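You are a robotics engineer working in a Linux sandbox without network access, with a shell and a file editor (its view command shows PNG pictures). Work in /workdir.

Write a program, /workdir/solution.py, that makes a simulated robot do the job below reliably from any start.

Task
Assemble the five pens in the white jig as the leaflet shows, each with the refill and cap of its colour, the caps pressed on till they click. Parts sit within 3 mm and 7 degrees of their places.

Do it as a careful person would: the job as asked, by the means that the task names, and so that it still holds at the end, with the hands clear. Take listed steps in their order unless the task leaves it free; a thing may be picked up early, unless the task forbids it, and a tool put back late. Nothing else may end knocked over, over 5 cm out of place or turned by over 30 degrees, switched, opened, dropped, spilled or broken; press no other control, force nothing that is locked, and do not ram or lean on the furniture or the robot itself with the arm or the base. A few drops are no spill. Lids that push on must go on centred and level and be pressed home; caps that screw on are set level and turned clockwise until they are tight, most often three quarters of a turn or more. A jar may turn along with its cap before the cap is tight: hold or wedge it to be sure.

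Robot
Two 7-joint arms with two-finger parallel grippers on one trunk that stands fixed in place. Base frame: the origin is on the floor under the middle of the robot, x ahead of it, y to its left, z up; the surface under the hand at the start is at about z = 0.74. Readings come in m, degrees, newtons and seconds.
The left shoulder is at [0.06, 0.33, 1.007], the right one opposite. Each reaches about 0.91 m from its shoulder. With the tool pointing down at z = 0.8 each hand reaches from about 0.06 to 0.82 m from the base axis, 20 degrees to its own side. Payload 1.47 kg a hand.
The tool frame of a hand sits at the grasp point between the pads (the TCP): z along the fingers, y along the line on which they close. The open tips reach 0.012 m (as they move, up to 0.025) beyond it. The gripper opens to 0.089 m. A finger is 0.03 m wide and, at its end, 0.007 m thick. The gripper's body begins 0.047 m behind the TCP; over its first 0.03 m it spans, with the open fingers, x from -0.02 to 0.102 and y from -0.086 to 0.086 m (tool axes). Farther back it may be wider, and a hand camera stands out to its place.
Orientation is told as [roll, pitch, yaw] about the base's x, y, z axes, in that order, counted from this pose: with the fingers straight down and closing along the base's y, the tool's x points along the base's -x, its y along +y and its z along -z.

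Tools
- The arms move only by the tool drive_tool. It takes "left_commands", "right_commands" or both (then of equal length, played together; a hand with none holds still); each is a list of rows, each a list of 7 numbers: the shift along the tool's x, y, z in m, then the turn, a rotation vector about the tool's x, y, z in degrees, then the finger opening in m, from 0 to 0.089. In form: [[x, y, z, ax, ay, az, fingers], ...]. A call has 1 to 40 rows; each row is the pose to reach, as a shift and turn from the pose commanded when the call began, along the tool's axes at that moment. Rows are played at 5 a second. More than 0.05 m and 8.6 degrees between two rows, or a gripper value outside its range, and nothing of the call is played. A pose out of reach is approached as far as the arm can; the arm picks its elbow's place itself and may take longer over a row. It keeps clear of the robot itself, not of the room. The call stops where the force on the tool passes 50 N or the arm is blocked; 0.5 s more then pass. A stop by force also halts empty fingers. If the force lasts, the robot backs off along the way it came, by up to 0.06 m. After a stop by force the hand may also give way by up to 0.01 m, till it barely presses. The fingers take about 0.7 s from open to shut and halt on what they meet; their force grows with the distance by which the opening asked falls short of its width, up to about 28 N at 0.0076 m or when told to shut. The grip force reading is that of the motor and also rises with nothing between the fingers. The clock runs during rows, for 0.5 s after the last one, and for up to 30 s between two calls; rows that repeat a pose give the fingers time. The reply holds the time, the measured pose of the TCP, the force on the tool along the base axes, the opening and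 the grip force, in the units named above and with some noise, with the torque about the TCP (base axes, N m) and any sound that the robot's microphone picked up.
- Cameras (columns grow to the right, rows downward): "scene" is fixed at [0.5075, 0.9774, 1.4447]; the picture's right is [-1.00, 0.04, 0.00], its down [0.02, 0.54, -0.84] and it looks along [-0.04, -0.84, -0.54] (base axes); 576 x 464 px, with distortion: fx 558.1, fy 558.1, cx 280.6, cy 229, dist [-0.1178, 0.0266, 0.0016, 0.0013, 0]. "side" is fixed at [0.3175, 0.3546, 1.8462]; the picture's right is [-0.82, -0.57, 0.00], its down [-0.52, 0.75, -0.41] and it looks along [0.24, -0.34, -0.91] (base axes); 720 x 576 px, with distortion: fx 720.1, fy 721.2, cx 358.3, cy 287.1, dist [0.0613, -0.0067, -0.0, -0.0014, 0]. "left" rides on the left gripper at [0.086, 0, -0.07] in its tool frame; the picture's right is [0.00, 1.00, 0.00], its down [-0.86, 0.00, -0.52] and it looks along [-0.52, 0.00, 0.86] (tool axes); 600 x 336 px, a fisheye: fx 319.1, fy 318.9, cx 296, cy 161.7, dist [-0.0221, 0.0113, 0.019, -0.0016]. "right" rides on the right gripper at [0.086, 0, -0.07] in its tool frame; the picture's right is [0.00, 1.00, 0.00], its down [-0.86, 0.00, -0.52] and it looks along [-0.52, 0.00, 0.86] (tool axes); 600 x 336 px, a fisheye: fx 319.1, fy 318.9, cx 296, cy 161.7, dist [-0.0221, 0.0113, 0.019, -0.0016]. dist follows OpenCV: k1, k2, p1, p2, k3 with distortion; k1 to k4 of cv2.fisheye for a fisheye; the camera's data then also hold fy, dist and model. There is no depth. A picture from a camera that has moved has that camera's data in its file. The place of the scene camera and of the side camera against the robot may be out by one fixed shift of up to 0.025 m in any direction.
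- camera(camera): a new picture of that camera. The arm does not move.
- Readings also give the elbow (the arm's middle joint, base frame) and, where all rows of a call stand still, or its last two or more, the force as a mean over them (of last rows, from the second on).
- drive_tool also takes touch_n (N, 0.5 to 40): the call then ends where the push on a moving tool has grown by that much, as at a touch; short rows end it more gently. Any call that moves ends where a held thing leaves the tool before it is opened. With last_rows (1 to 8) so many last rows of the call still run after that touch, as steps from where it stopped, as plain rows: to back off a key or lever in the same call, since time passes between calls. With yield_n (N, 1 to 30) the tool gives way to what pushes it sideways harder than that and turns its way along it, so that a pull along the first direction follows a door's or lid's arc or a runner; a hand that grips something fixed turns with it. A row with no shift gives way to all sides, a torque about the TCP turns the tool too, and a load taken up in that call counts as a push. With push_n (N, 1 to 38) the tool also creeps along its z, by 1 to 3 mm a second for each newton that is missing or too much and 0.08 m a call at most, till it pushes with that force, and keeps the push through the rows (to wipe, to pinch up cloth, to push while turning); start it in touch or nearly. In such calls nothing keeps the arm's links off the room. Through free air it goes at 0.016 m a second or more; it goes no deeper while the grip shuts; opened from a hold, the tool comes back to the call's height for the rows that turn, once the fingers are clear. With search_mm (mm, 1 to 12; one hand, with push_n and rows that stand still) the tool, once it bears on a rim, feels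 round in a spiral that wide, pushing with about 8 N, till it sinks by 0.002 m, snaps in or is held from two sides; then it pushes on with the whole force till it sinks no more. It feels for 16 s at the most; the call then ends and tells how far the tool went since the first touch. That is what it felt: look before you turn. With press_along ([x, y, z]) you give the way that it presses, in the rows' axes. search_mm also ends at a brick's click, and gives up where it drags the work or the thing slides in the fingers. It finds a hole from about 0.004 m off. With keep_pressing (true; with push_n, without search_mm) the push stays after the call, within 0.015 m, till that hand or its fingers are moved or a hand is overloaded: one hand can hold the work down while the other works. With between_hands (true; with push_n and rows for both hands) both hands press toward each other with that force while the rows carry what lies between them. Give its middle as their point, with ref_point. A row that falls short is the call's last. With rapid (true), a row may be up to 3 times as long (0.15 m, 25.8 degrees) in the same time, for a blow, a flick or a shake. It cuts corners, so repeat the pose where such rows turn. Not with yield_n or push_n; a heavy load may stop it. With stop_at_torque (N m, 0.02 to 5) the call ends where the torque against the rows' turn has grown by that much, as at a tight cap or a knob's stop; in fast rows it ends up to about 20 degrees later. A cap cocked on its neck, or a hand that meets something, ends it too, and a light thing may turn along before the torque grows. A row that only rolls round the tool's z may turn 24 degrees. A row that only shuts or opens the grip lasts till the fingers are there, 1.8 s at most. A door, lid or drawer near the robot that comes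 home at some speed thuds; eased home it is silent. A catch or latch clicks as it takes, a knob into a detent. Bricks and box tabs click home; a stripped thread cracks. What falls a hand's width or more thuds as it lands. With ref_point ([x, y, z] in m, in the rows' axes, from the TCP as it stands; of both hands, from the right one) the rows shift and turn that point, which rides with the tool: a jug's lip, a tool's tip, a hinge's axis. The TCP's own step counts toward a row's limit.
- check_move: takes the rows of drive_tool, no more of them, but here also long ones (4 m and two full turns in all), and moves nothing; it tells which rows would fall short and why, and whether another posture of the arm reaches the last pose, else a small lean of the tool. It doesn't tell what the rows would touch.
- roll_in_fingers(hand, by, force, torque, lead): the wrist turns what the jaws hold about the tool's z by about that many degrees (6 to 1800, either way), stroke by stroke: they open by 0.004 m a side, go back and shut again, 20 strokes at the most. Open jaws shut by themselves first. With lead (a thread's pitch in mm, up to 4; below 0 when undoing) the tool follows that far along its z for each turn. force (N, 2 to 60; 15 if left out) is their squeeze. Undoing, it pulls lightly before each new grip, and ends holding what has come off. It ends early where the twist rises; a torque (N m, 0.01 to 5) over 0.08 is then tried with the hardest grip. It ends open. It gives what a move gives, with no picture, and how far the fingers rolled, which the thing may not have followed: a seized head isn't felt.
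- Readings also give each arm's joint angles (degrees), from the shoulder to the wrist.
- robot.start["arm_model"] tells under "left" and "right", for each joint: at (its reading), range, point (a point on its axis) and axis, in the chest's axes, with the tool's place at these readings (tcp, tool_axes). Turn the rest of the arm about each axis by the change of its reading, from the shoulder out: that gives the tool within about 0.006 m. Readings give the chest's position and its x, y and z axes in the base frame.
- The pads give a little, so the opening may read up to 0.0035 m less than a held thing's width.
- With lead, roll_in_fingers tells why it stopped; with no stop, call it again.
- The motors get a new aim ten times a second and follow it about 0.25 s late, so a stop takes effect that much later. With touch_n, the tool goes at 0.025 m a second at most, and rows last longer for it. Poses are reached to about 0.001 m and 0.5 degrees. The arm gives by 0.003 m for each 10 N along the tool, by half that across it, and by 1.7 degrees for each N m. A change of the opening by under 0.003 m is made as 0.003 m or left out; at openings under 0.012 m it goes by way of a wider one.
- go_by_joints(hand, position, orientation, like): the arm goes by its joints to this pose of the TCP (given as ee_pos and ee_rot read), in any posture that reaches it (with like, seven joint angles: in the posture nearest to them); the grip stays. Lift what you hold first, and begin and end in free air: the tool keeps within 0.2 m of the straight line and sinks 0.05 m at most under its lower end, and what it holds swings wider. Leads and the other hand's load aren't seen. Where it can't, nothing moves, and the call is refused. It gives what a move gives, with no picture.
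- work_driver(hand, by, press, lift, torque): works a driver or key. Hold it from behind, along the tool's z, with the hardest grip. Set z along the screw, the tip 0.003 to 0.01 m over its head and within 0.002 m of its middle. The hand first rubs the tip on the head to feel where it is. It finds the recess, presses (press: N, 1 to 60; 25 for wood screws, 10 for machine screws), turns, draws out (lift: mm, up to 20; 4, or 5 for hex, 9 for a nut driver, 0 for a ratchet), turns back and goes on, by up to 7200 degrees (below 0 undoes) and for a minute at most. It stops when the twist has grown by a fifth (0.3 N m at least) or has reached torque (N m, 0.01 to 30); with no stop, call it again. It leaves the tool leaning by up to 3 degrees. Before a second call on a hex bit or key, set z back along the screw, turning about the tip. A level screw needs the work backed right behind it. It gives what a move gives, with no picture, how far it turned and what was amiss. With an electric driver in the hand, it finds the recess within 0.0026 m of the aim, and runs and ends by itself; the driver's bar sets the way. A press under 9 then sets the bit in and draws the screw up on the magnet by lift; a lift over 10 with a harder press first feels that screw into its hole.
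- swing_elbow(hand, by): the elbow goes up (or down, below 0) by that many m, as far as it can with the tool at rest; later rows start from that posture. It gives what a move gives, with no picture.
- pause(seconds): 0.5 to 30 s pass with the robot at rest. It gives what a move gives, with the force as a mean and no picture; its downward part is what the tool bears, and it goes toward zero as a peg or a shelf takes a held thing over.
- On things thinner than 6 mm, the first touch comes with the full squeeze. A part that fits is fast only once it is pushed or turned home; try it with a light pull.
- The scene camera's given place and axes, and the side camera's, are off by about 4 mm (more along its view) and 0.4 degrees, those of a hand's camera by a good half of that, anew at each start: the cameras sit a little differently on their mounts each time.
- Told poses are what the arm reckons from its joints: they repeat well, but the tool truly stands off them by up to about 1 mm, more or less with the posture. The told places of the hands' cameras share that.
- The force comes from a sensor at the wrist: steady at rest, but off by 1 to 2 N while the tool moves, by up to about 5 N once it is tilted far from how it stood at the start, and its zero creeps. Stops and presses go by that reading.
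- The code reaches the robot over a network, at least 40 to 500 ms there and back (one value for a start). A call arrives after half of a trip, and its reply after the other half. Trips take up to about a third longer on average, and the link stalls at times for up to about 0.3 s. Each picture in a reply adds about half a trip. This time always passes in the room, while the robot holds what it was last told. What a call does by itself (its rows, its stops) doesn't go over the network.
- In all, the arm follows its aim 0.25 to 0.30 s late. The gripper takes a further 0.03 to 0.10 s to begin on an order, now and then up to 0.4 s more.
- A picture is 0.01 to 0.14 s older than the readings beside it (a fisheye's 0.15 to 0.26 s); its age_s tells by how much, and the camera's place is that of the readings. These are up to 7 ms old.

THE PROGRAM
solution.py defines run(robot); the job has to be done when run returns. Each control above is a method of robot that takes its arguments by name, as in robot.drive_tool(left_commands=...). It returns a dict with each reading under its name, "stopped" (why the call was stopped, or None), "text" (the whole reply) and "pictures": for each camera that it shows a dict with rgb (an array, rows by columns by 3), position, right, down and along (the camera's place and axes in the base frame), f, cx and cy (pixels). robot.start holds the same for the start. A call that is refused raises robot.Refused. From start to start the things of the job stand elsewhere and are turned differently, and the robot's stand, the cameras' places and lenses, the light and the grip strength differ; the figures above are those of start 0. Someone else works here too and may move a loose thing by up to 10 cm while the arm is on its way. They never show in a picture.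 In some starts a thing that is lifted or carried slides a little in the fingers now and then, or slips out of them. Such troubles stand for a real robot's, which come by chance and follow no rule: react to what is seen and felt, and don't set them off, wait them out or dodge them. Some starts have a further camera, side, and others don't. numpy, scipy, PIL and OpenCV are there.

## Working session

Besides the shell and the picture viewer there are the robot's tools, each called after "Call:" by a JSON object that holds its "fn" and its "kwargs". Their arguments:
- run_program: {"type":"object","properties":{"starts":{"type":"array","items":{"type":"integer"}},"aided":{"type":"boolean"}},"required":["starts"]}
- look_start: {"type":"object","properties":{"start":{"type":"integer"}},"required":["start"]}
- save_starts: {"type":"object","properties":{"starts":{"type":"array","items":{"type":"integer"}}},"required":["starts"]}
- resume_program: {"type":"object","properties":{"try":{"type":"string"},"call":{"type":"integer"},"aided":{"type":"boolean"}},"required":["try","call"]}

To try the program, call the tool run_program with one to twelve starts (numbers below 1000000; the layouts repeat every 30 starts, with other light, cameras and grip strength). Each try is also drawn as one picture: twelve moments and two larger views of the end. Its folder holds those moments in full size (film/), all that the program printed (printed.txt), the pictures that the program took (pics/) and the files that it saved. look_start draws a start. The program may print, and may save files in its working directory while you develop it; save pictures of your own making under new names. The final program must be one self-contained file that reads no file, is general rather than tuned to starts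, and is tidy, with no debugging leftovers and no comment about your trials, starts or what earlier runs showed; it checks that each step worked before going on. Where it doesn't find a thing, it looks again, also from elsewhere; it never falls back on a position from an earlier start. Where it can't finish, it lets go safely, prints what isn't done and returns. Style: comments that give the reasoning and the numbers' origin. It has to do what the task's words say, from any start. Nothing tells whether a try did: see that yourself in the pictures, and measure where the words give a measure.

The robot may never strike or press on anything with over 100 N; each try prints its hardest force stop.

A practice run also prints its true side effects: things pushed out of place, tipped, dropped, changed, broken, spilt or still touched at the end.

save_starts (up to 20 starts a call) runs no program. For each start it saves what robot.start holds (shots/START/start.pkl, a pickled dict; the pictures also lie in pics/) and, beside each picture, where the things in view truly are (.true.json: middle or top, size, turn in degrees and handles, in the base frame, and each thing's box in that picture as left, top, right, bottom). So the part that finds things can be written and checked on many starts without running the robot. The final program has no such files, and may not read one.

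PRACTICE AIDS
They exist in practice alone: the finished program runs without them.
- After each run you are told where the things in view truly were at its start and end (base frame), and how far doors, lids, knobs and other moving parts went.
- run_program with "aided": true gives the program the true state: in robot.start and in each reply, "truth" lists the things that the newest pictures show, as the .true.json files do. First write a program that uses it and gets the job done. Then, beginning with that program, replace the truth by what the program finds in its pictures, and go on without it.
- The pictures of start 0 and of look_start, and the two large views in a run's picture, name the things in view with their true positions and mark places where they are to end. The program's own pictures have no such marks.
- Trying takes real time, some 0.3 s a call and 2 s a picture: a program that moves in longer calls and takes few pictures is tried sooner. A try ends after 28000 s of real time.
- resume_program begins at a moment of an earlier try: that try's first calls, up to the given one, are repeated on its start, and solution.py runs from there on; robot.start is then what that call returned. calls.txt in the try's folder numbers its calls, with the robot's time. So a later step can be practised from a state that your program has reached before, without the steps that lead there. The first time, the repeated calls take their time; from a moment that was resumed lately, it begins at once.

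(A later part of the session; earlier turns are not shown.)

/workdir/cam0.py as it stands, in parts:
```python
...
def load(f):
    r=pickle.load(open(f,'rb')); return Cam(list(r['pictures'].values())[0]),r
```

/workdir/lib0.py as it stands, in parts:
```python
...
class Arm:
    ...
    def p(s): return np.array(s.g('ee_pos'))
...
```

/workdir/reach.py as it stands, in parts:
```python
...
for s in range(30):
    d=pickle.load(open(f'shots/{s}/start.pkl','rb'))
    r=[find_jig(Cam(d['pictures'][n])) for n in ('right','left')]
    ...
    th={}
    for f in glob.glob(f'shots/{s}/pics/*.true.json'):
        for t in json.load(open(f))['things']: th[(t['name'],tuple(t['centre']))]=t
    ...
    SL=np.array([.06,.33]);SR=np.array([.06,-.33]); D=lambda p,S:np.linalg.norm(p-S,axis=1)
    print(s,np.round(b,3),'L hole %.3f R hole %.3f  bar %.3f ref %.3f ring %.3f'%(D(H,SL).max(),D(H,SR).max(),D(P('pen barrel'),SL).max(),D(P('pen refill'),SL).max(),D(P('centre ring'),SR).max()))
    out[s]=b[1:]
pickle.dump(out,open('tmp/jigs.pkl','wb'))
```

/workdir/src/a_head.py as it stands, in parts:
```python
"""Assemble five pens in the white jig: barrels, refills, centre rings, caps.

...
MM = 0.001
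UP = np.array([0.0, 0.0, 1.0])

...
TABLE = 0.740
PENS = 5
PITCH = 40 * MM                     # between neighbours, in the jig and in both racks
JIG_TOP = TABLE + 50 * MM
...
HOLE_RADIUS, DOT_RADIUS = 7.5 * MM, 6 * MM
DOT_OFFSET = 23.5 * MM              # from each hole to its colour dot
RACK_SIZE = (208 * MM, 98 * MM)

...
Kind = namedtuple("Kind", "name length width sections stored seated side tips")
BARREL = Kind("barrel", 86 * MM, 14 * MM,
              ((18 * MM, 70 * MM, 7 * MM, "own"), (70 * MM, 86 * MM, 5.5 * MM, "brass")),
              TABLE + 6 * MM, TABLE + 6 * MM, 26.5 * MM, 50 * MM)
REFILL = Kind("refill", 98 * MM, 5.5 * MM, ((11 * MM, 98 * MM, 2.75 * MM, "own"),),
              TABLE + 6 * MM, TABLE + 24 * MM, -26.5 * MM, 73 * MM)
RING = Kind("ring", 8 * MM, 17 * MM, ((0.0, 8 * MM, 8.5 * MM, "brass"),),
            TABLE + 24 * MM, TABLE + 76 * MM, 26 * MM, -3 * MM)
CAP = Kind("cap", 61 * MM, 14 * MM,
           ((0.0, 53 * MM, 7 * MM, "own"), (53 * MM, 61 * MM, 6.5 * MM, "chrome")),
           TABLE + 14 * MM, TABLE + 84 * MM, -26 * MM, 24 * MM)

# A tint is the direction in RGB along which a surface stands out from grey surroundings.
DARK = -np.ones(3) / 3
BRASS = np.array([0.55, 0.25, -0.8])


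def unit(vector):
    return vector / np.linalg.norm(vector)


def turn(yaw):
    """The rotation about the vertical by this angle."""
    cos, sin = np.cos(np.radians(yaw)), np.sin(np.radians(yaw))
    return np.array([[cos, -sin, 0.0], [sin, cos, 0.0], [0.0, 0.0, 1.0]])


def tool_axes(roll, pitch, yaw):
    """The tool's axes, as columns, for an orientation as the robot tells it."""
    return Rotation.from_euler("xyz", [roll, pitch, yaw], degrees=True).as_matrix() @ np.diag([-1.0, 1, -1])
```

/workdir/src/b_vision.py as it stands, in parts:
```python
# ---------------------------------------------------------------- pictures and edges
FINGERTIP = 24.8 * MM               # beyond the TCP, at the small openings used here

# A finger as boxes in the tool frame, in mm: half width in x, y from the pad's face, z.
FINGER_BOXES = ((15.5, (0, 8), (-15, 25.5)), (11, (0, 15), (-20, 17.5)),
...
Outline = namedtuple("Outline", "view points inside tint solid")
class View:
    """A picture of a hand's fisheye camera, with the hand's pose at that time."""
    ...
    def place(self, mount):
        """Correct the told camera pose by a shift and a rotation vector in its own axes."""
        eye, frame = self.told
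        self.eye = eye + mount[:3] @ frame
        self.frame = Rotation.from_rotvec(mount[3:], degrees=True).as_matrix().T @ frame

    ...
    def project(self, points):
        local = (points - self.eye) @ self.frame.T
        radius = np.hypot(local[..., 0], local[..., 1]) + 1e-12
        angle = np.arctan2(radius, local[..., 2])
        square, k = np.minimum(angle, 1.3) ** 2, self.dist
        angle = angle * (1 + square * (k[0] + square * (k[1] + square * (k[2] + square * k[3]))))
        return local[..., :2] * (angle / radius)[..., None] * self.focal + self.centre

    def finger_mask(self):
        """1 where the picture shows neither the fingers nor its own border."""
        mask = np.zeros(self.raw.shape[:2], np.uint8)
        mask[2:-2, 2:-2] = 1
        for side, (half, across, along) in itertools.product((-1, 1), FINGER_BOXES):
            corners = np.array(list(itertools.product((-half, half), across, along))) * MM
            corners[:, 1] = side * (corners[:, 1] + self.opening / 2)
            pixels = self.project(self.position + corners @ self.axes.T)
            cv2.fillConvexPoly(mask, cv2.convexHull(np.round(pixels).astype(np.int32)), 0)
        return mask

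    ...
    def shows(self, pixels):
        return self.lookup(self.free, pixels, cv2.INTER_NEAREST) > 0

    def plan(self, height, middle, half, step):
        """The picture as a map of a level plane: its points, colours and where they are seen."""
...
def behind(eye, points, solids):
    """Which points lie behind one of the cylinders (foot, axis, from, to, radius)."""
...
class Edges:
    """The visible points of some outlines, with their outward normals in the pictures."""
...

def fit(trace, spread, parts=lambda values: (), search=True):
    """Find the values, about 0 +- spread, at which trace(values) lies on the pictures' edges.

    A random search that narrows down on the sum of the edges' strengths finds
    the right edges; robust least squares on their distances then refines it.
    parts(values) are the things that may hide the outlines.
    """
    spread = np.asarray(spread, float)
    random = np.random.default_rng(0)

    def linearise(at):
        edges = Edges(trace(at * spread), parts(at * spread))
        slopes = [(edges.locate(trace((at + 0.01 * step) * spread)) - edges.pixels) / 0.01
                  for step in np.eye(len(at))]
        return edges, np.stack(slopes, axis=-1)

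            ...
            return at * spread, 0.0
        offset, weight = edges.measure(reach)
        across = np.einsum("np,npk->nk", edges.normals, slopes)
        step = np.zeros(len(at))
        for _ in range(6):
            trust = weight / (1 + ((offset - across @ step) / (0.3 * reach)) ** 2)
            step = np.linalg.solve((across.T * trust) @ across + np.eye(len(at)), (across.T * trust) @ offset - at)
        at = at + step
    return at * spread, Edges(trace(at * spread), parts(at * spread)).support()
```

View /workdir/tmp/L.png

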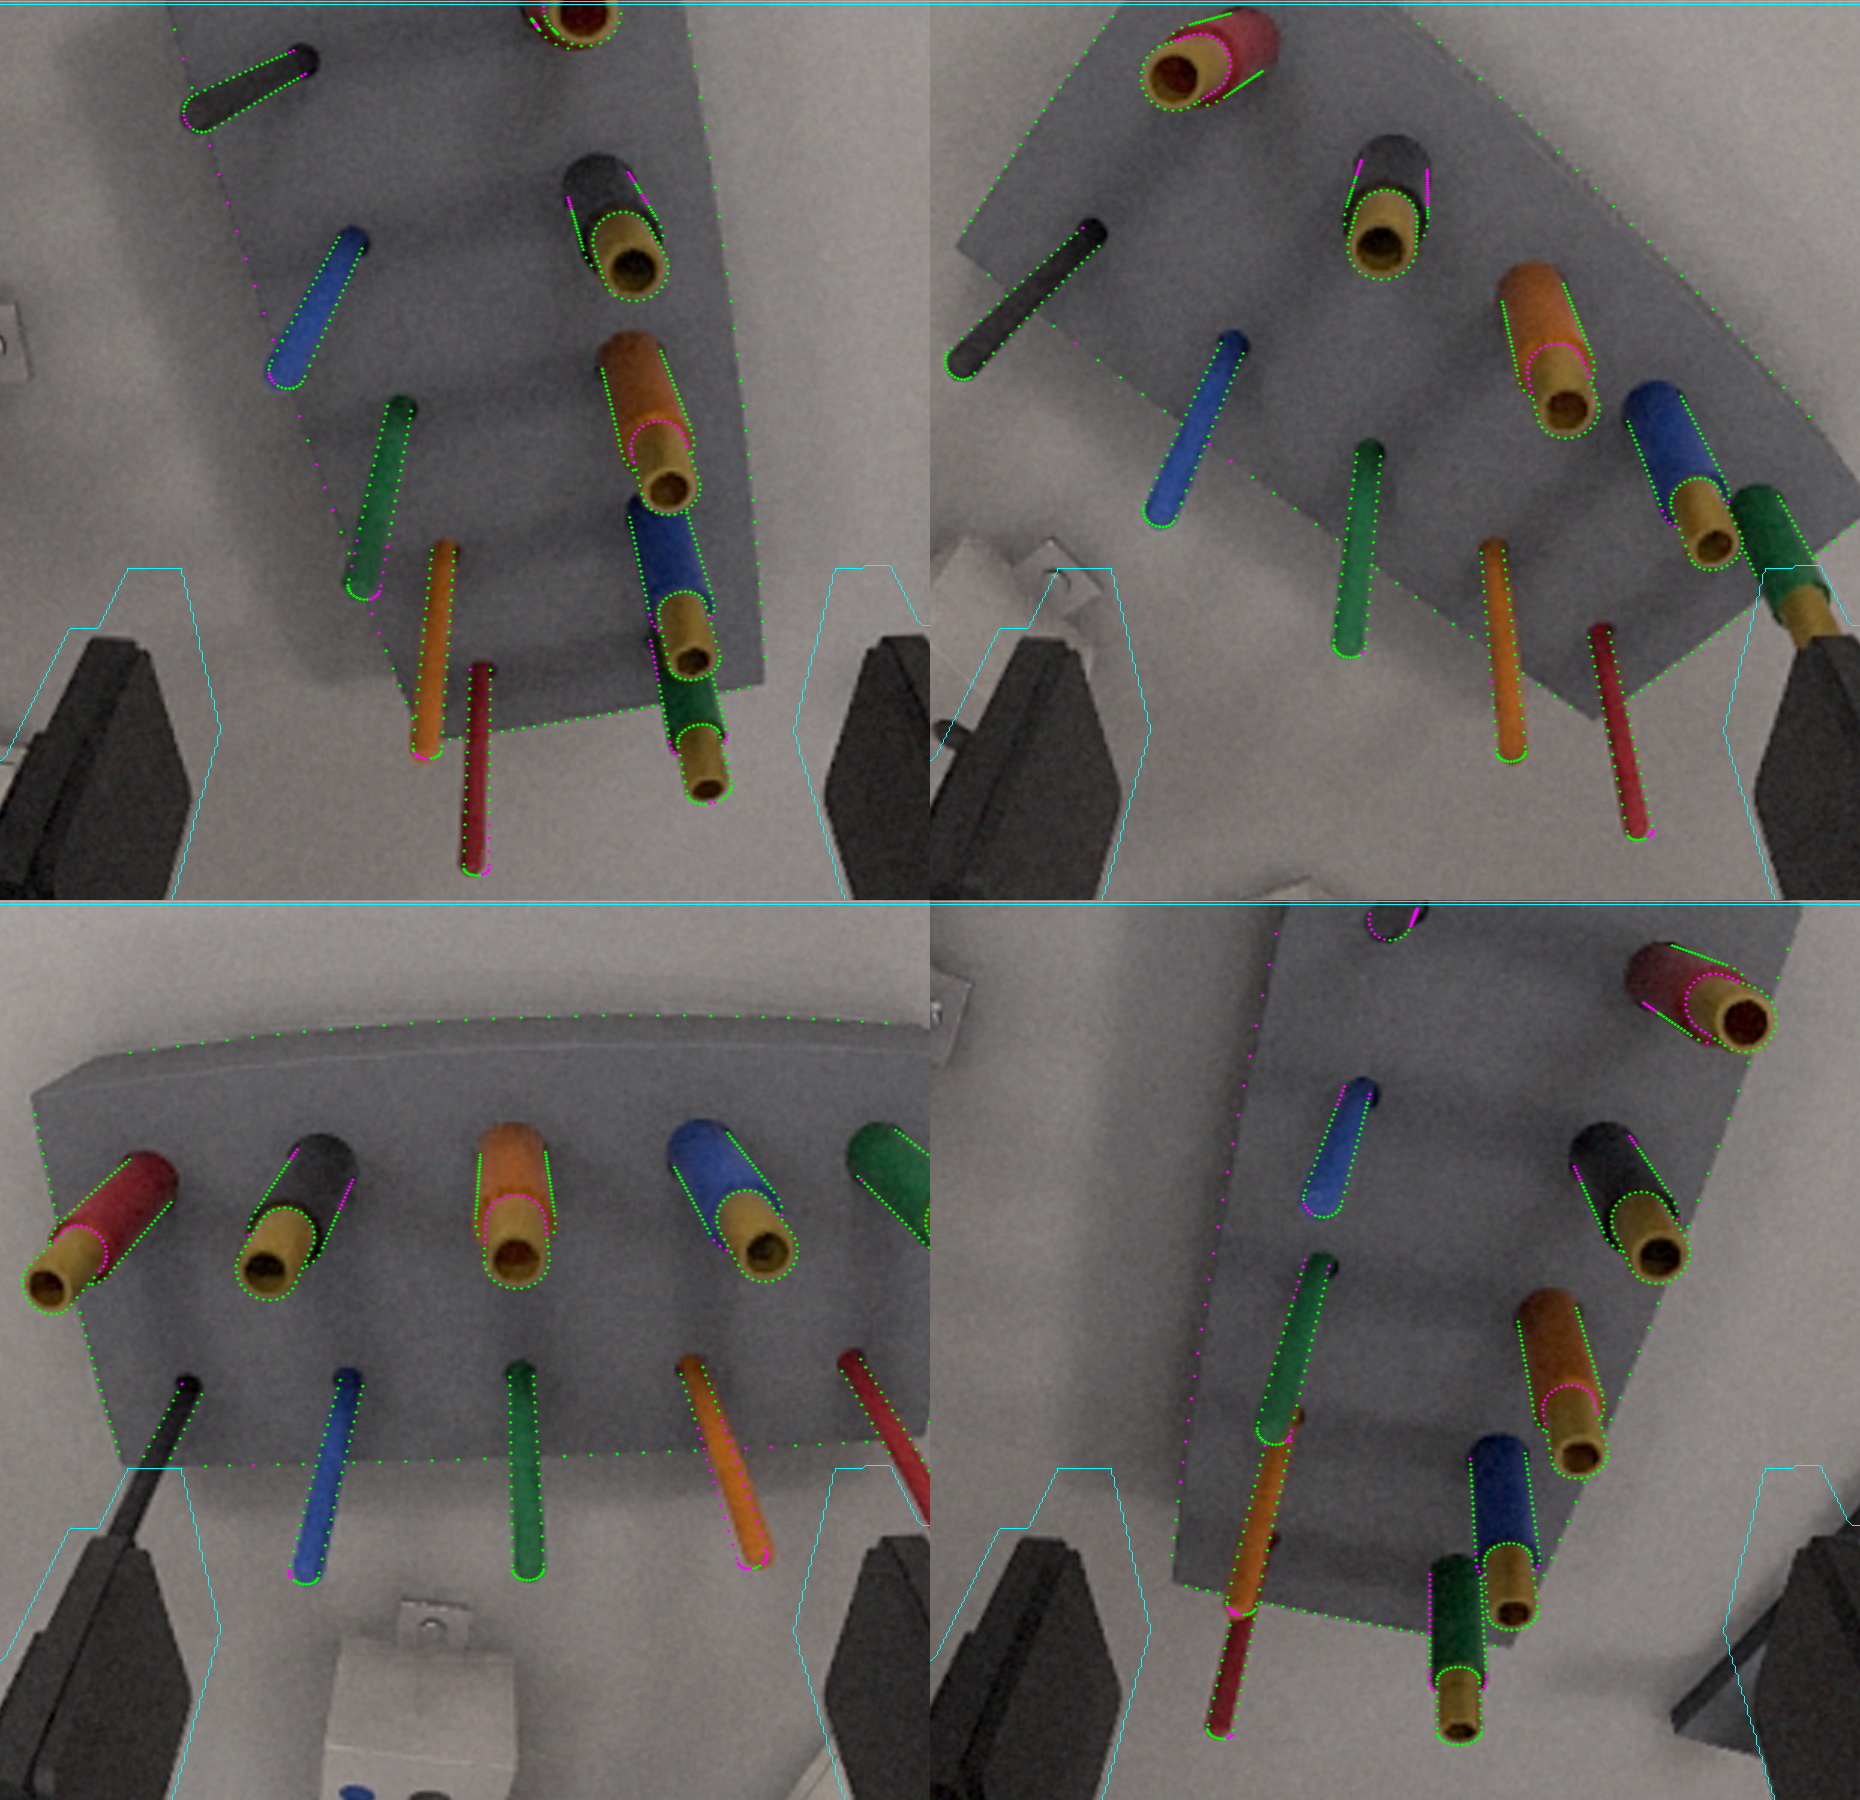

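View /workdir/tmp/R.png

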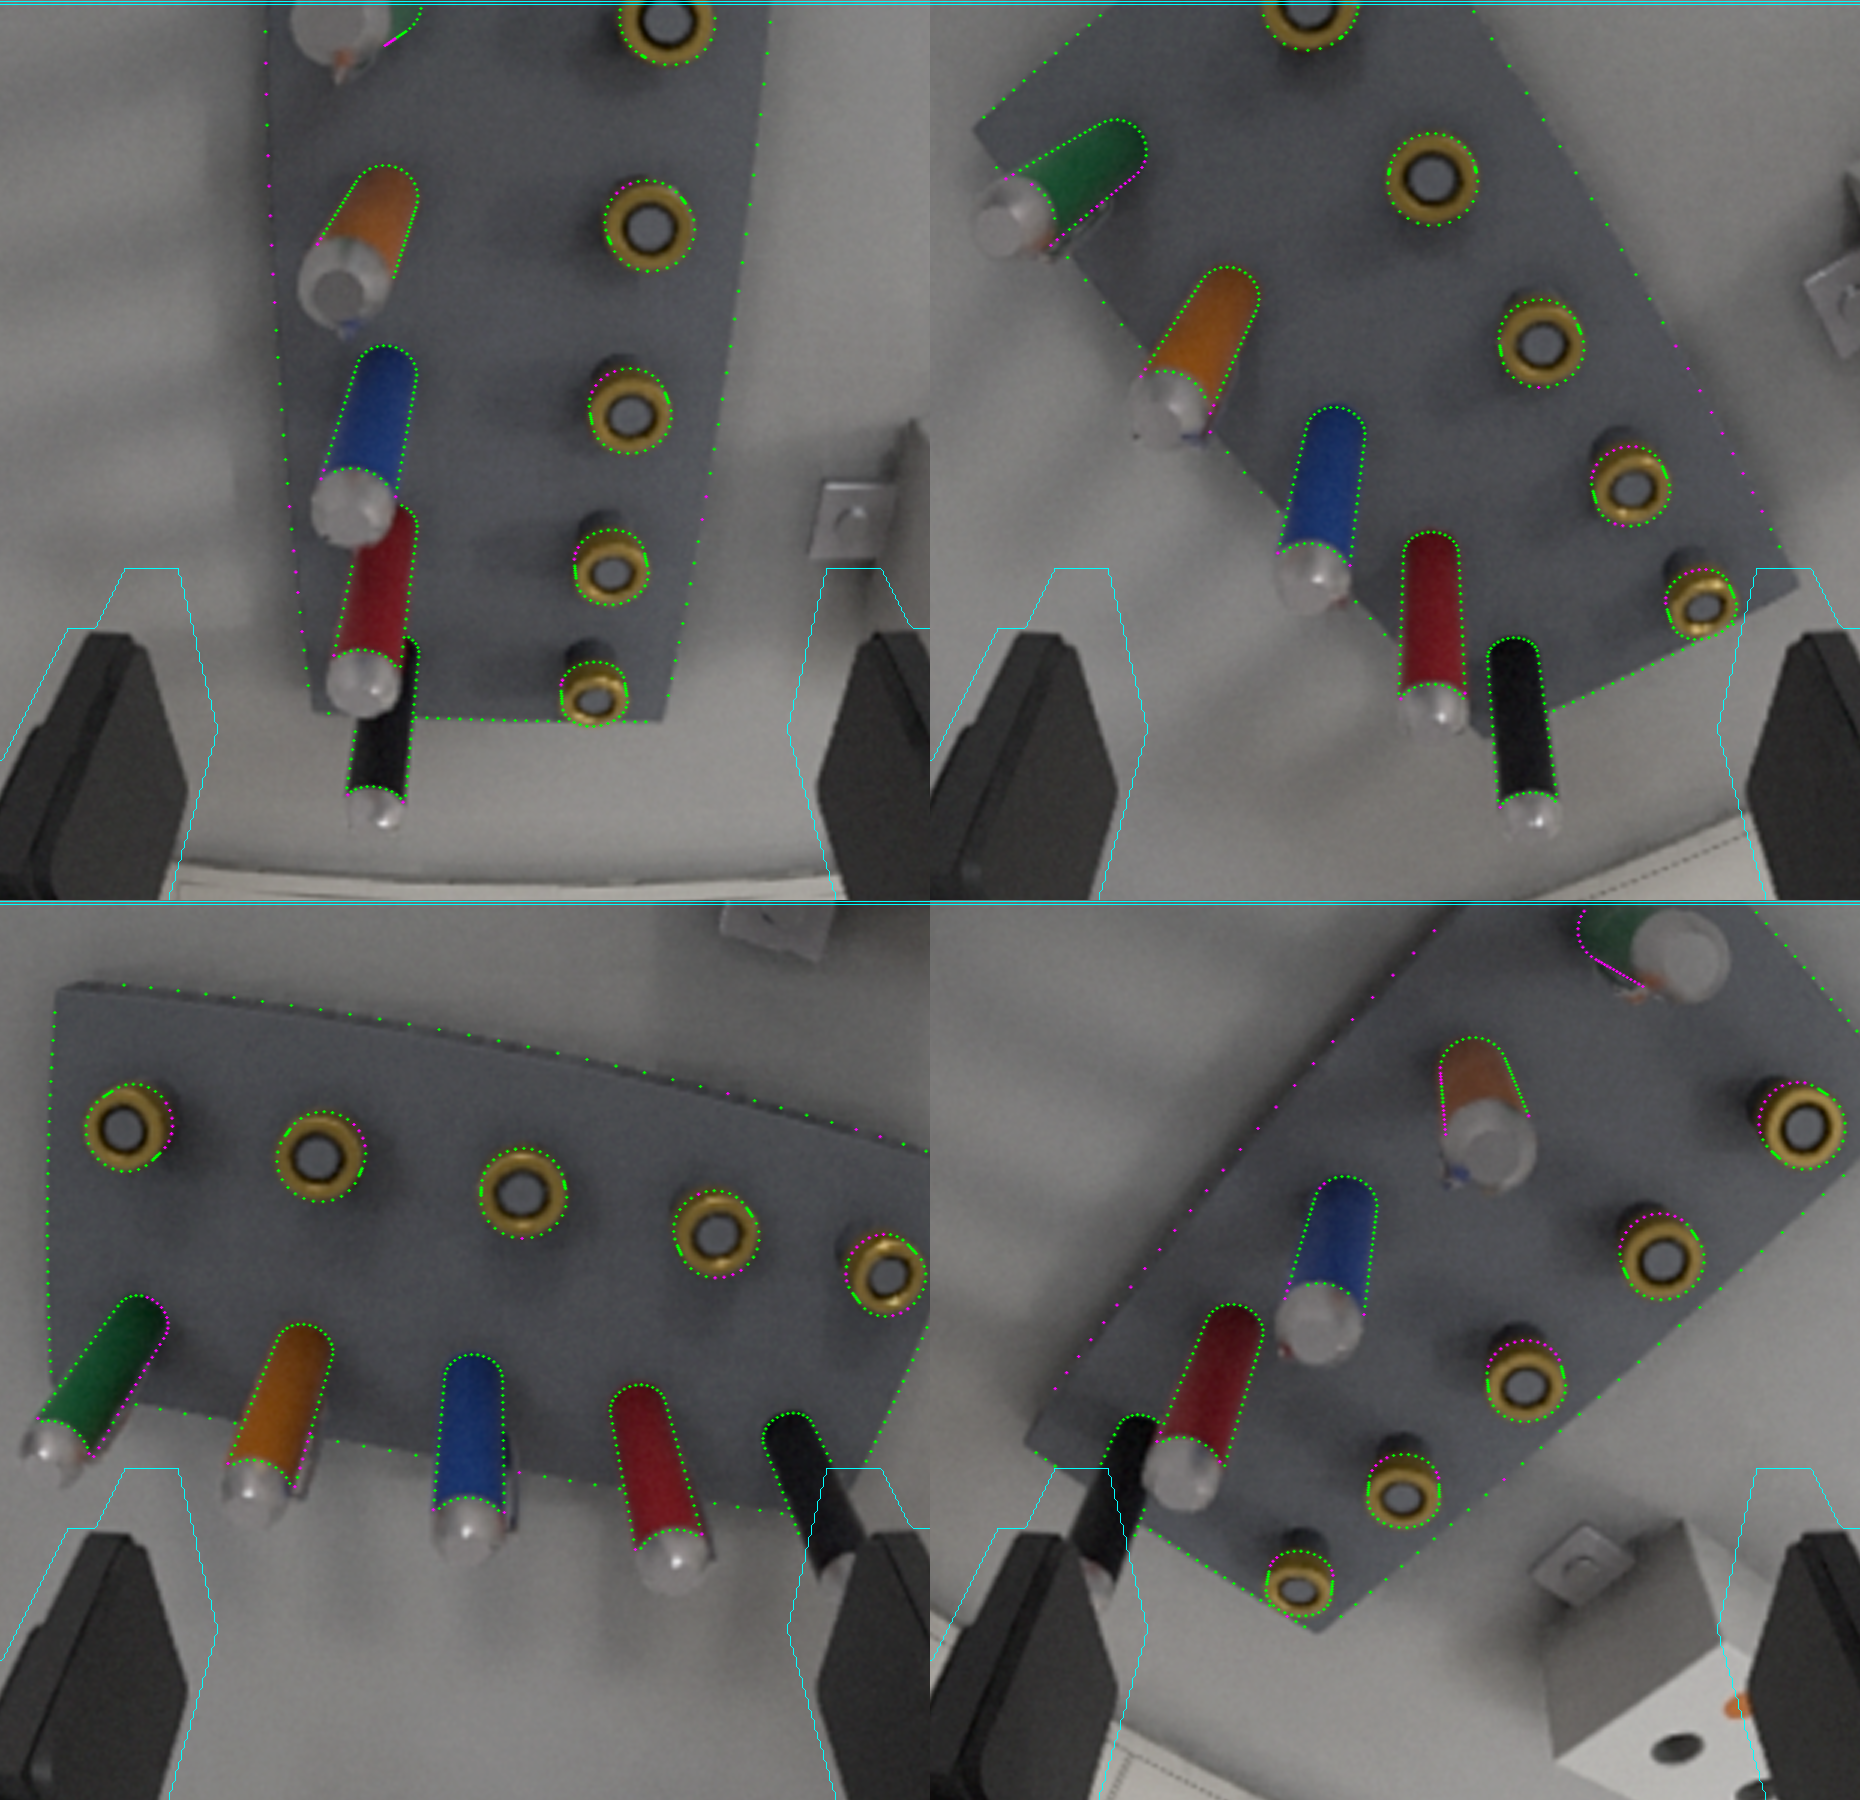

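```bash
cd /workdir && python3 - <<'E'
s=open('src/a_head.py').read()
s=s.replace("RACK_SIZE = (208 * MM, 98 * MM)","RACK_SIZE = (210 * MM, 100 * MM)")
a=s.index("BARREL = Kind"); b=s.index("# A tint is")
s=s[:a]+'''BARREL = Kind("barrel", 86 * MM, 14 * MM,
              ((18 * MM, 70 * MM, 6.8 * MM, "own"), (70 * MM, 85.7 * MM, 5.1 * MM, "brass")),
              TABLE + 6 * MM, TABLE + 6 * MM, 26 * MM, 52 * MM)
REFILL = Kind("refill", 98 * MM, 5.5 * MM, ((11 * MM, 97.5 * MM, 2.7 * MM, "own"),),
              TABLE + 6 * MM, TABLE + 24 * MM, -26 * MM, 75 * MM)
RING = Kind("ring", 8 * MM, 17 * MM, ((0.5 * MM, 8 * MM, 8.2 * MM, "brass"),),
            TABLE + 24 * MM, TABLE + 76 * MM, 26 * MM, -2 * MM)
CAP = Kind("cap", 61 * MM, 14 * MM,
           ((0.0, 54 * MM, 6.8 * MM, "own"), (54 * MM, 61 * MM, 6 * MM, "chrome")),
           TABLE + 14 * MM, TABLE + 84 * MM, -26 * MM, 25 * MM)
NECK_TOP = BARREL.seated + BARREL.length
REFILL_TOP = REFILL.seated + REFILL.length

'''+s[b:]
s=s.replace('''def unit(vector):''','''class Trouble(Exception):
    """A step did not work out."""


def unit(vector):''')
s=s.replace("UP = np.array([0.0, 0.0, 1.0])","EAST, NORTH, UP = np.eye(3)").replace("EAST, NORTH, UP","AHEAD, LEFT, UP")
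open('src/a_head.py','w').write(s)

s=open('src/b_vision.py').read()
s=s.replace("def fit(trace, spread, parts=lambda values: (), search=True):","def fit(trace, spread, search=True):")
s=s.replace('''    """Find the values, about 0 +- spread, at which trace(values) lies on the pictures' edges.
''','''    """Find the values, about 0 +- spread, at which a model lies on the pictures' edges.
''')
s=s.replace("    parts(values) are the things that may hide the outlines.\n","    trace(values) gives the model's outlines and the parts that may hide them.\n    Returns the values and the share of the outlines that was found.\n")
s=s.replace("edges = Edges(trace(at * spread), parts(at * spread))","edges = Edges(*trace(at * spread))")
s=s.replace("edges.locate(trace((at + 0.01 * step) * spread))","edges.locate(trace((at + 0.01 * step) * spread)[0])")
s=s.replace("Edges(trace(at * spread), parts(at * spread)).support()","Edges(*trace(at * spread)).support()")
s=s.replace('''            corners[:, 1] = side * (corners[:, 1] + self.opening / 2)
''','''            corners[:, 1] = side * (corners[:, 1] + self.opening / 2)
            corners[:, 2] -= 12 * MM * (self.opening / WIDE) ** 3      # open fingers draw back
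''')
s=s.replace("FINGERTIP = 24.8 * MM               # beyond the TCP, at the small openings used here\n","FINGERTIP = 24.8 * MM               # beyond the TCP, at the small openings used here\nWIDE = 0.089                        # the full opening\n")
s+='''def sweep(points, response, inside, outside, yaws, count):
    """The best few (x, y, yaw) for a pattern of spots on a map: high response inside, low outside."""
    step = points[1, 0, 0] - points[0, 0, 0]
    half = int(np.linalg.norm(np.vstack([inside, outside]), axis=1).max() / step) + 1
    scores = []
    for yaw in yaws:
        kernel = np.zeros((2 * half + 1, 2 * half + 1), np.float32)
        for spots, weight in ((inside, 1 / len(inside)), (outside, -1 / len(outside))):
            cells = np.round(spots @ turn(yaw)[:2, :2].T / step).astype(int) + half
            np.add.at(kernel, tuple(cells.T), weight)
        scores.append(cv2.filter2D(response.astype(np.float32), -1, kernel, borderType=cv2.BORDER_CONSTANT))
    best, turns = np.max(scores, axis=0), np.argmax(scores, axis=0)
    for _ in range(count):
        cell = np.unravel_index(best.argmax(), best.shape)
        yield points[cell][0], points[cell][1], yaws[turns[cell]]
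        best[np.linalg.norm(points - points[cell], axis=-1) < 0.03] = -np.inf


'''
open('src/b_vision.py','w').write(s)
E
cat > src/c_things.py <<'E'
# ---------------------------------------------------------------- the things
def chroma(colour):
    """A colour without its brightness; near 0 for black and grey."""
    return (colour - colour.mean()) / (colour.mean() + 25)


class Part:
    """A barrel, refill, ring or cap: stacked cylinders on an axis that points up from its foot."""

    def __init__(self, kind, slot):
        self.kind, self.slot = kind, slot
        self.foot, self.axis = np.zeros(3), UP
        self.sunk = 0.0             # so much of it is hidden in a rack or in the jig
        self.tint = None            # unknown until its colour has been read
        self.pen = slot             # the jig's hole that it belongs to

    def __str__(self):
        return f"the {self.kind.name} of pen {self.pen + 1}"

    def at(self, length):
        return self.foot + length * self.axis

    @property
    def top(self):
        return self.at(self.kind.length)

    def solids(self):
        return {(self.kind.name, self.slot, index): (self.foot, self.axis, low, high, radius)
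                for index, (low, high, radius, _) in enumerate(self.kind.sections)}

    def facing(self, view):
        """Across the axis: the direction to the camera, the one aside of it, and the distance."""
        sight = view.eye - self.foot
        sight = sight - (sight @ self.axis) * self.axis
        return unit(sight), np.cross(self.axis, unit(sight)), np.linalg.norm(sight)

    def outlines(self, view):
        """The two sides and the end arcs of each matt section; chrome only mirrors its surroundings."""
        near, side, distance = self.facing(view)
        lines = []
        for index, (low, high, radius, paint) in enumerate(self.kind.sections):
            tint = {"own": self.tint, "brass": BRASS, "chrome": None}[paint]
            if tint is None:
                continue
            edge = np.arccos(min(radius / distance, 0.95))
            front = np.linspace(-0.9, 0.9, 14) * edge
            back = np.pi + np.linspace(-0.9, 0.9, 14) * (np.pi - edge)
            start = max(low, self.sunk)
            lengths = np.linspace(start + MM, high - MM, 6 if paint == "brass" else 18)
            pieces = [(lengths, np.full(len(lengths), sign * edge), tint) for sign in (-1, 1)]
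            pieces.append((np.full(14, high), front if self.kind is CAP else back, tint))
            if index > 0 and self.tint is not None:         # the neck stands out from the barrel's colour
                pieces.append((np.full(14, low), front, unit(BRASS - self.tint)))
            elif self.sunk <= low:
                pieces.append((np.full(14, low), front, tint))
            for lengths, angles, shade in pieces:
                points = (self.at(lengths[:, None])
                          + radius * (np.cos(angles)[:, None] * near + np.sin(angles)[:, None] * side))
                lines.append(Outline(view, points, self.at((start + high) / 2), shade,
                                     (self.kind.name, self.slot, index)))
        return lines

    def locate(self, view, modes, others=()):
        """Fit the part to a picture and return the share of its outline that shows.

        modes are the ways in which it may be off: pairs of likely shifts of its foot and its top.
        """
        modes = np.array(modes)
        others = [part for part in others if part is not self]

        def bent(values):
            foot_shift, top_shift = np.tensordot(values, modes, 1)
            other = copy.copy(self)
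            other.foot = self.foot + foot_shift
            other.axis = unit(self.top + top_shift - other.foot)
            return other

        def trace(values):
            other = bent(values)
            return other.outlines(view), others + [other]

        values, support = fit(trace, np.ones(len(modes)))
        if support > SEEN:
            found = bent(values)
            self.foot, self.axis = found.foot, found.axis
        return support

    def paint(self, view, others):
        """The colours along the side that faces the camera."""
        low, high, radius, _ = self.kind.sections[0]
        points = self.at(np.linspace(max(low, self.sunk) + 4 * MM, high - 4 * MM, 20)[:, None])
        points = points + radius * self.facing(view)[0]
        solids = [solid for part in others if part is not self for solid in part.solids().values()]
        pixels = view.project(points)
        return view.colours(pixels)[view.shows(pixels) & ~behind(view.eye, points, solids)]


SEEN = 0.45                         # a thing is there if this share of its outline is found


def swaying(foot, top):
    """The modes of a standing part whose ends may be off by so much."""
    return [pair for way in (AHEAD, LEFT) for pair in ((foot * way, 0 * way), (0 * way, top * way))]


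class Jig:
    """The white block: five holes in a row along its own y, each with a colour dot in front."""

    def __init__(self, x, y, yaw):
        self.middle, self.yaw = np.array([x, y, JIG_TOP]), yaw

    def hole(self, pen):
        return self.middle + turn(self.yaw) @ [0, (2 - pen) * PITCH, 0]

    def dot(self, pen):
        return self.hole(pen) - DOT_OFFSET * turn(self.yaw)[:, 0]

    def moved(self, x, y, yaw):
        return Jig(self.middle[0] + x, self.middle[1] + y, self.yaw + yaw)

    def outlines(self, view, filled=()):
        angles = np.linspace(0, 2 * np.pi, 24, endpoint=False)
        circle = np.stack([np.cos(angles), np.sin(angles), 0 * angles], axis=1)
        spots = [(self.dot(pen), DOT_RADIUS) for pen in range(PENS)]
        spots += [(self.hole(pen), HOLE_RADIUS) for pen in range(PENS) if pen not in filled]
        return [Outline(view, middle + radius * circle, middle, DARK, None) for middle, radius in spots]

    @staticmethod
    def find(view):
        """Look for the pattern of ten dark spots anywhere on the table."""
        points, colours, seen = view.plan(JIG_TOP, (0.6, 0.0), 0.4, 2 * MM)
        grey = cv2.GaussianBlur(colours.min(axis=2), (0, 0), 1.0)
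        ground = cv2.morphologyEx(grey, cv2.MORPH_CLOSE, cv2.getStructuringElement(cv2.MORPH_ELLIPSE, (11, 11)))
        spotted = np.minimum(1 - grey / (ground + 1), 0.3) * seen
        spots = np.array([(x, y * PITCH) for x in (0, -DOT_OFFSET) for y in range(-2, 3)])
        for guess in sweep(points, spotted, spots, spots + [0, PITCH / 2], np.arange(-30, 31, 3), 3):
            jig = Jig(*guess)
            values, support = fit(lambda values: (jig.moved(*values).outlines(view), ()), [2 * MM, 2 * MM, 2])
            jig = jig.moved(*values)
            # With a spot out of sight, the pattern could sit one hole off.
            rows = np.array([place(pen) for place in (jig.hole, jig.dot) for pen in range(PENS)])
            ends = [Edges(jig.outlines(view)[pen::PENS]).support() for pen in (0, PENS - 1)]
            if min(support, *ends) > SEEN and view.shows(view.project(rows)).all():
                return jig
        return None


class Rack:
    """A dark block with two rows of five parts. Its own x runs along the rows."""

    def __init__(self, kinds, top):
        self.middle, self.yaw = np.array([0.0, 0.0, top]), 0.0
        self.parts = [Part(kind, slot) for kind in kinds for slot in range(PENS)]

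    def home(self, part):
        """Where the foot of this part stands in the rack."""
        return self.middle + turn(self.yaw) @ [(part.slot - 2) * PITCH, part.kind.side,
                                               part.kind.stored - self.middle[2]]

    def put(self, x, y, yaw):
        self.middle, self.yaw = np.array([x, y, self.middle[2]]), yaw
        for part in self.parts:
            part.foot, part.axis = self.home(part), UP
            part.sunk = self.middle[2] - part.kind.stored
        return self

    def placed(self, x, y, yaw):
        """A copy at another place."""
        other = copy.copy(self)
        other.parts = [copy.copy(part) for part in self.parts]
        return other.put(x, y, yaw)

    @property
    def pose(self):
        return np.array([*self.middle[:2], self.yaw])

    def outlines(self, view):
        """The block's silhouette: its lower edge on the sides that face the camera, else its upper edge."""
        lines = []
        for quarter in range(4):
            out, along, _ = turn(self.yaw + 90 * quarter).T
            depth, width = RACK_SIZE[quarter % 2], RACK_SIZE[1 - quarter % 2]
            points = self.middle + out * depth / 2 + np.outer(np.linspace(-0.45, 0.45, 30), along * width)
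            if (view.eye - self.middle) @ out > depth / 2:
                points[:, 2] = TABLE
            lines.append(Outline(view, points, self.middle, DARK, None))
        return lines + [line for part in self.parts for line in part.outlines(view)]

    def match(self, view, guess, spread):
        """The pose near a guess that fits the picture best, and the share of the outlines found."""
        def trace(values):
            other = self.placed(*(guess + values))
            return other.outlines(view), other.parts

        values, support = fit(trace, spread)
        return guess + values, support

    def follow(self, view):
        """Check that the rack still stands where it was, and refine its place."""
        pose, support = self.match(view, self.pose, [2 * MM, 2 * MM, 1])
        if support > SEEN:
            self.put(*pose)
        return support > SEEN

    def find(self, view):
        """Look for a dark rectangle of the rack's size with its parts on it, anywhere in the picture."""
        points, colours, seen = view.plan((self.middle[2] + TABLE) / 2, view.position, 0.45, 4 * MM)
        grey = colours.mean(axis=2)
        table = np.percentile(grey[seen], 70)
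        dark = np.clip((0.7 - grey / table) / 0.15, -1, 1) * seen       # the racks are half as bright
        grid = np.mgrid[-0.14:0.141:0.008, -0.084:0.085:0.008].reshape(2, -1).T
        beyond = (np.abs(grid) - np.array(RACK_SIZE) / 2).max(axis=1)
        matches = []
        for guess in sweep(points, dark, grid[beyond < 0], grid[beyond > 4 * MM], np.arange(-75, 76, 5), 3):
            pose, _ = self.match(view, np.array(guess), [8 * MM, 8 * MM, 4])
            pose, support = self.match(view, pose, [2 * MM, 2 * MM, 1])
            feet = np.array([part.foot for part in self.placed(*pose).parts])
            if view.shows(view.project(feet)).mean() > 0.5:
                matches.append((support, *pose))
        if not matches or max(matches)[0] < SEEN:
            return False
        self.put(*max(matches)[1:])
        return True


E
cat > tmp/t1.py <<'E'
import sys; sys.path.insert(0,'/workdir')
from dv import *
import json,time
J=pickle.load(open('tmp/jigs.pkl','rb'))
for s in range(int(sys.argv[1]),30,2):
    d=pickle.load(open(f'shots/{s}/start.pkl','rb')); out=[]
    th={}
    for f in glob.glob(f'shots/{s}/pics/*.true.json'):
        for t in json.load(open(f))['things']: th[(t['name'],tuple(t['centre']))]=t
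    for n in ('left','right'):
        v=View(d['pictures'][n],np.array(d[n+'_ee_pos']),tool_axes(*d[n+'_ee_rot']),0.089,np.zeros(6),np.ones(3))
        v.gain=110/np.median(v.raw[v.free>0],axis=0)
        t=time.time(); j=Jig.find(v); t1=time.time()-t
        r=Rack((BARREL,REFILL),0.7765) if n=='left' else Rack((RING,CAP),0.754)
        t=time.time(); ok=r.find(v); t2=time.time()-t
        P=np.array([k[1] for k in th if k[0]==('pen barrel' if n=='left' else 'centre ring')])
        e=max(np.linalg.norm(np.array([p.foot for p in r.parts[:5]])[:,:2]-q[:2],axis=1).min() for q in P) if ok else 0
        vis=v.shows(v.project(P)).mean()
        out.append(f"{n} jig {None if j is None else (j.middle[:2].round(3),round(j.yaw,1))} rack {ok} err {e*1000:.0f} vis {vis:.1f} {r.match(v,r.pose,[.001,.001,1])[1] if ok else 0:.2f} t {t1:.1f} {t2:.1f}")
    print(s,np.round(J[s],3),' | '.join(out).replace('array','').replace('np.float64',''),flush=True)
E
export OMP_NUM_THREADS=1; python3 tmp/t1.py 0 > tmp/o0 & python3 tmp/t1.py 1 > tmp/o1; wait; cat tmp/o0 tmp/o1 | sort -n
```

```text
0 [ 0.636 -0.062] left jig None rack False err 0 vis 0.8 0.00 t 0.7 1.8 | right jig None rack True err 2 vis 1.0 0.99 t 0.7 2.1
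1 [0.638 0.08 ] left jig None rack True err 4 vis 1.0 0.77 t 0.7 1.8 | right jig None rack True err 2 vis 1.0 0.98 t 0.7 2.1
2 [0.586 0.028] left jig (([0.585, 0.031]), (0.1)) rack False err 0 vis 1.0 0.00 t 0.3 1.7 | right jig None rack True err 1 vis 1.0 0.98 t 0.6 1.9
3 [ 0.59  -0.022] left jig (([ 0.587, -0.017]), (0.5)) rack True err 3 vis 1.0 0.80 t 0.3 1.9 | right jig (([ 0.589, -0.022]), (0.3)) rack True err 4 vis 1.0 1.00 t 0.3 1.9
4 [ 0.638 -0.07 ] left jig None rack True err 2 vis 1.0 0.77 t 0.5 2.0 | right jig None rack True err 3 vis 1.0 1.00 t 0.6 1.9
5 [ 0.538 -0.02 ] left jig (([ 0.537, -0.017]), (-0.0)) rack True err 1 vis 1.0 0.80 t 0.4 2.0 | right jig (([ 0.539, -0.021]), (-0.2)) rack True err 3 vis 1.0 1.00 t 0.3 1.9
6 [ 0.538 -0.018] left jig (([ 0.535, -0.016]), (0.1)) rack True err 4 vis 1.0 0.85 t 0.3 2.0 | right jig (([ 0.538, -0.019]), (-0.2)) rack True err 1 vis 1.0 1.00 t 0.3 1.8
7 [ 0.636 -0.126] left jig None rack True err 1 vis 1.0 0.82 t 0.6 1.9 | right jig None rack True err 6 vis 1.0 0.95 t 0.5 1.9
8 [ 0.542 -0.074] left jig (([ 0.54 , -0.073]), (0.6)) rack True err 3 vis 1.0 0.82 t 0.3 2.0 | right jig (([ 0.541, -0.074]), (-0.2)) rack True err 6 vis 1.0 0.99 t 0.4 2.0
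9 [0.536 0.034] left jig (([0.538, 0.029]), (0.2)) rack True err 1 vis 1.0 0.76 t 0.3 2.0 | right jig (([0.536, 0.034]), (0.2)) rack True err 2 vis 1.0 0.99 t 0.3 1.7
10 [0.532 0.022] left jig (([0.537, 0.031]), (0.0)) rack False err 0 vis 1.0 0.00 t 0.3 2.0 | right jig (([0.532, 0.022]), (-0.1)) rack True err 6 vis 1.0 0.84 t 0.3 2.0
11 [0.536 0.08 ] left jig (([0.536, 0.079]), (-0.2)) rack True err 3 vis 1.0 0.78 t 0.3 1.9 | right jig (([0.536, 0.079]), (0.1)) rack True err 2 vis 1.0 0.99 t 0.3 2.0
12 [ 0.54  -0.122] left jig (([ 0.536, -0.124]), (-0.2)) rack True err 4 vis 1.0 0.89 t 0.3 1.9 | right jig (([ 0.54 , -0.123]), (0.3)) rack True err 4 vis 1.0 1.00 t 0.3 2.0
13 [0.636 0.032] left jig None rack False err 0 vis 0.4 0.00 t 0.7 1.6 | right jig None rack True err 3 vis 1.0 0.99 t 0.7 2.0
14 [0.54  0.078] left jig None rack False err 0 vis 0.4 0.00 t 0.5 2.1 | right jig (([0.539, 0.078]), (-0.1)) rack True err 3 vis 1.0 1.00 t 0.4 2.1
15 [ 0.586 -0.07 ] left jig (([ 0.585, -0.07 ]), (-0.0)) rack True err 3 vis 1.0 0.83 t 0.3 2.0 | right jig (([ 0.579, -0.073]), (-0.1)) rack True err 9 vis 1.0 0.95 t 0.4 2.0
16 [ 0.636 -0.02 ] left jig (([ 0.635, -0.02 ]), (-0.0)) rack True err 2 vis 1.0 0.85 t 0.3 1.9 | right jig None rack True err 1 vis 1.0 1.00 t 0.6 1.8
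17 [ 0.688 -0.018] left jig (([ 0.688, -0.019]), (0.3)) rack True err 1 vis 1.0 0.86 t 0.3 1.9 | right jig None rack True err 4 vis 1.0 0.99 t 0.7 2.1
18 [0.534 0.028] left jig (([0.533, 0.027]), (-0.1)) rack True err 5 vis 1.0 0.84 t 0.4 2.1 | right jig (([0.535, 0.027]), (0.1)) rack True err 5 vis 1.0 0.99 t 0.3 2.0
19 [ 0.632 -0.068] left jig None rack False err 0 vis 1.0 0.00 t 0.8 1.6 | right jig (([ 0.632, -0.069]), (0.3)) rack True err 5 vis 1.0 1.00 t 0.3 2.0
20 [ 0.638 -0.07 ] left jig None rack False err 0 vis 1.0 0.00 t 0.7 1.6 | right jig (([ 0.638, -0.071]), (-0.2)) rack True err 3 vis 1.0 0.93 t 0.3 2.2
21 [ 0.538 -0.072] left jig (([ 0.538, -0.069]), (0.3)) rack True err 2 vis 1.0 0.83 t 0.3 1.9 | right jig (([ 0.538, -0.072]), (0.3)) rack True err 3 vis 1.0 1.00 t 0.3 2.1
22 [0.538 0.03 ] left jig (([0.537, 0.029]), (-0.1)) rack True err 3 vis 1.0 0.87 t 0.4 1.9 | right jig (([0.539, 0.031]), (-0.2)) rack True err 2 vis 1.0 0.96 t 0.3 2.0
23 [0.538 0.028] left jig (([0.536, 0.029]), (-0.0)) rack True err 2 vis 1.0 0.78 t 0.3 1.9 | right jig (([0.538, 0.029]), (-0.0)) rack True err 1 vis 1.0 0.94 t 0.3 2.0
24 [0.536 0.028] left jig (([0.536, 0.028]), (0.1)) rack True err 3 vis 1.0 0.81 t 0.4 1.9 | right jig (([0.537, 0.027]), (-0.1)) rack True err 4 vis 1.0 0.94 t 0.4 2.0
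25 [ 0.54  -0.024] left jig (([ 0.535, -0.024]), (0.1)) rack True err 5 vis 1.0 0.85 t 0.3 2.0 | right jig (([ 0.539, -0.023]), (-0.1)) rack True err 4 vis 1.0 0.98 t 0.4 2.0
26 [ 0.632 -0.072] left jig None rack True err 2 vis 1.0 0.76 t 0.7 1.7 | right jig (([ 0.631, -0.071]), (0.2)) rack False err 0 vis 0.0 0.00 t 0.3 2.0
27 [ 0.692 -0.018] left jig None rack True err 2 vis 1.0 0.85 t 0.6 1.9 | right jig (([ 0.691, -0.017]), (-0.0)) rack False err 0 vis 0.0 0.00 t 0.3 2.0
28 [ 0.686 -0.074] left jig None rack True err 2 vis 1.0 0.84 t 0.6 1.9 | right jig (([ 0.686, -0.075]), (0.1)) rack False err 0 vis 0.6 0.00 t 0.4 1.3
29 [ 0.536 -0.072] left jig None rack False err 0 vis 1.0 0.00 t 0.7 1.7 | right jig (([ 0.536, -0.073]), (-0.2)) rack True err 2 vis 1.0 0.99 t 0.4 1.9
```

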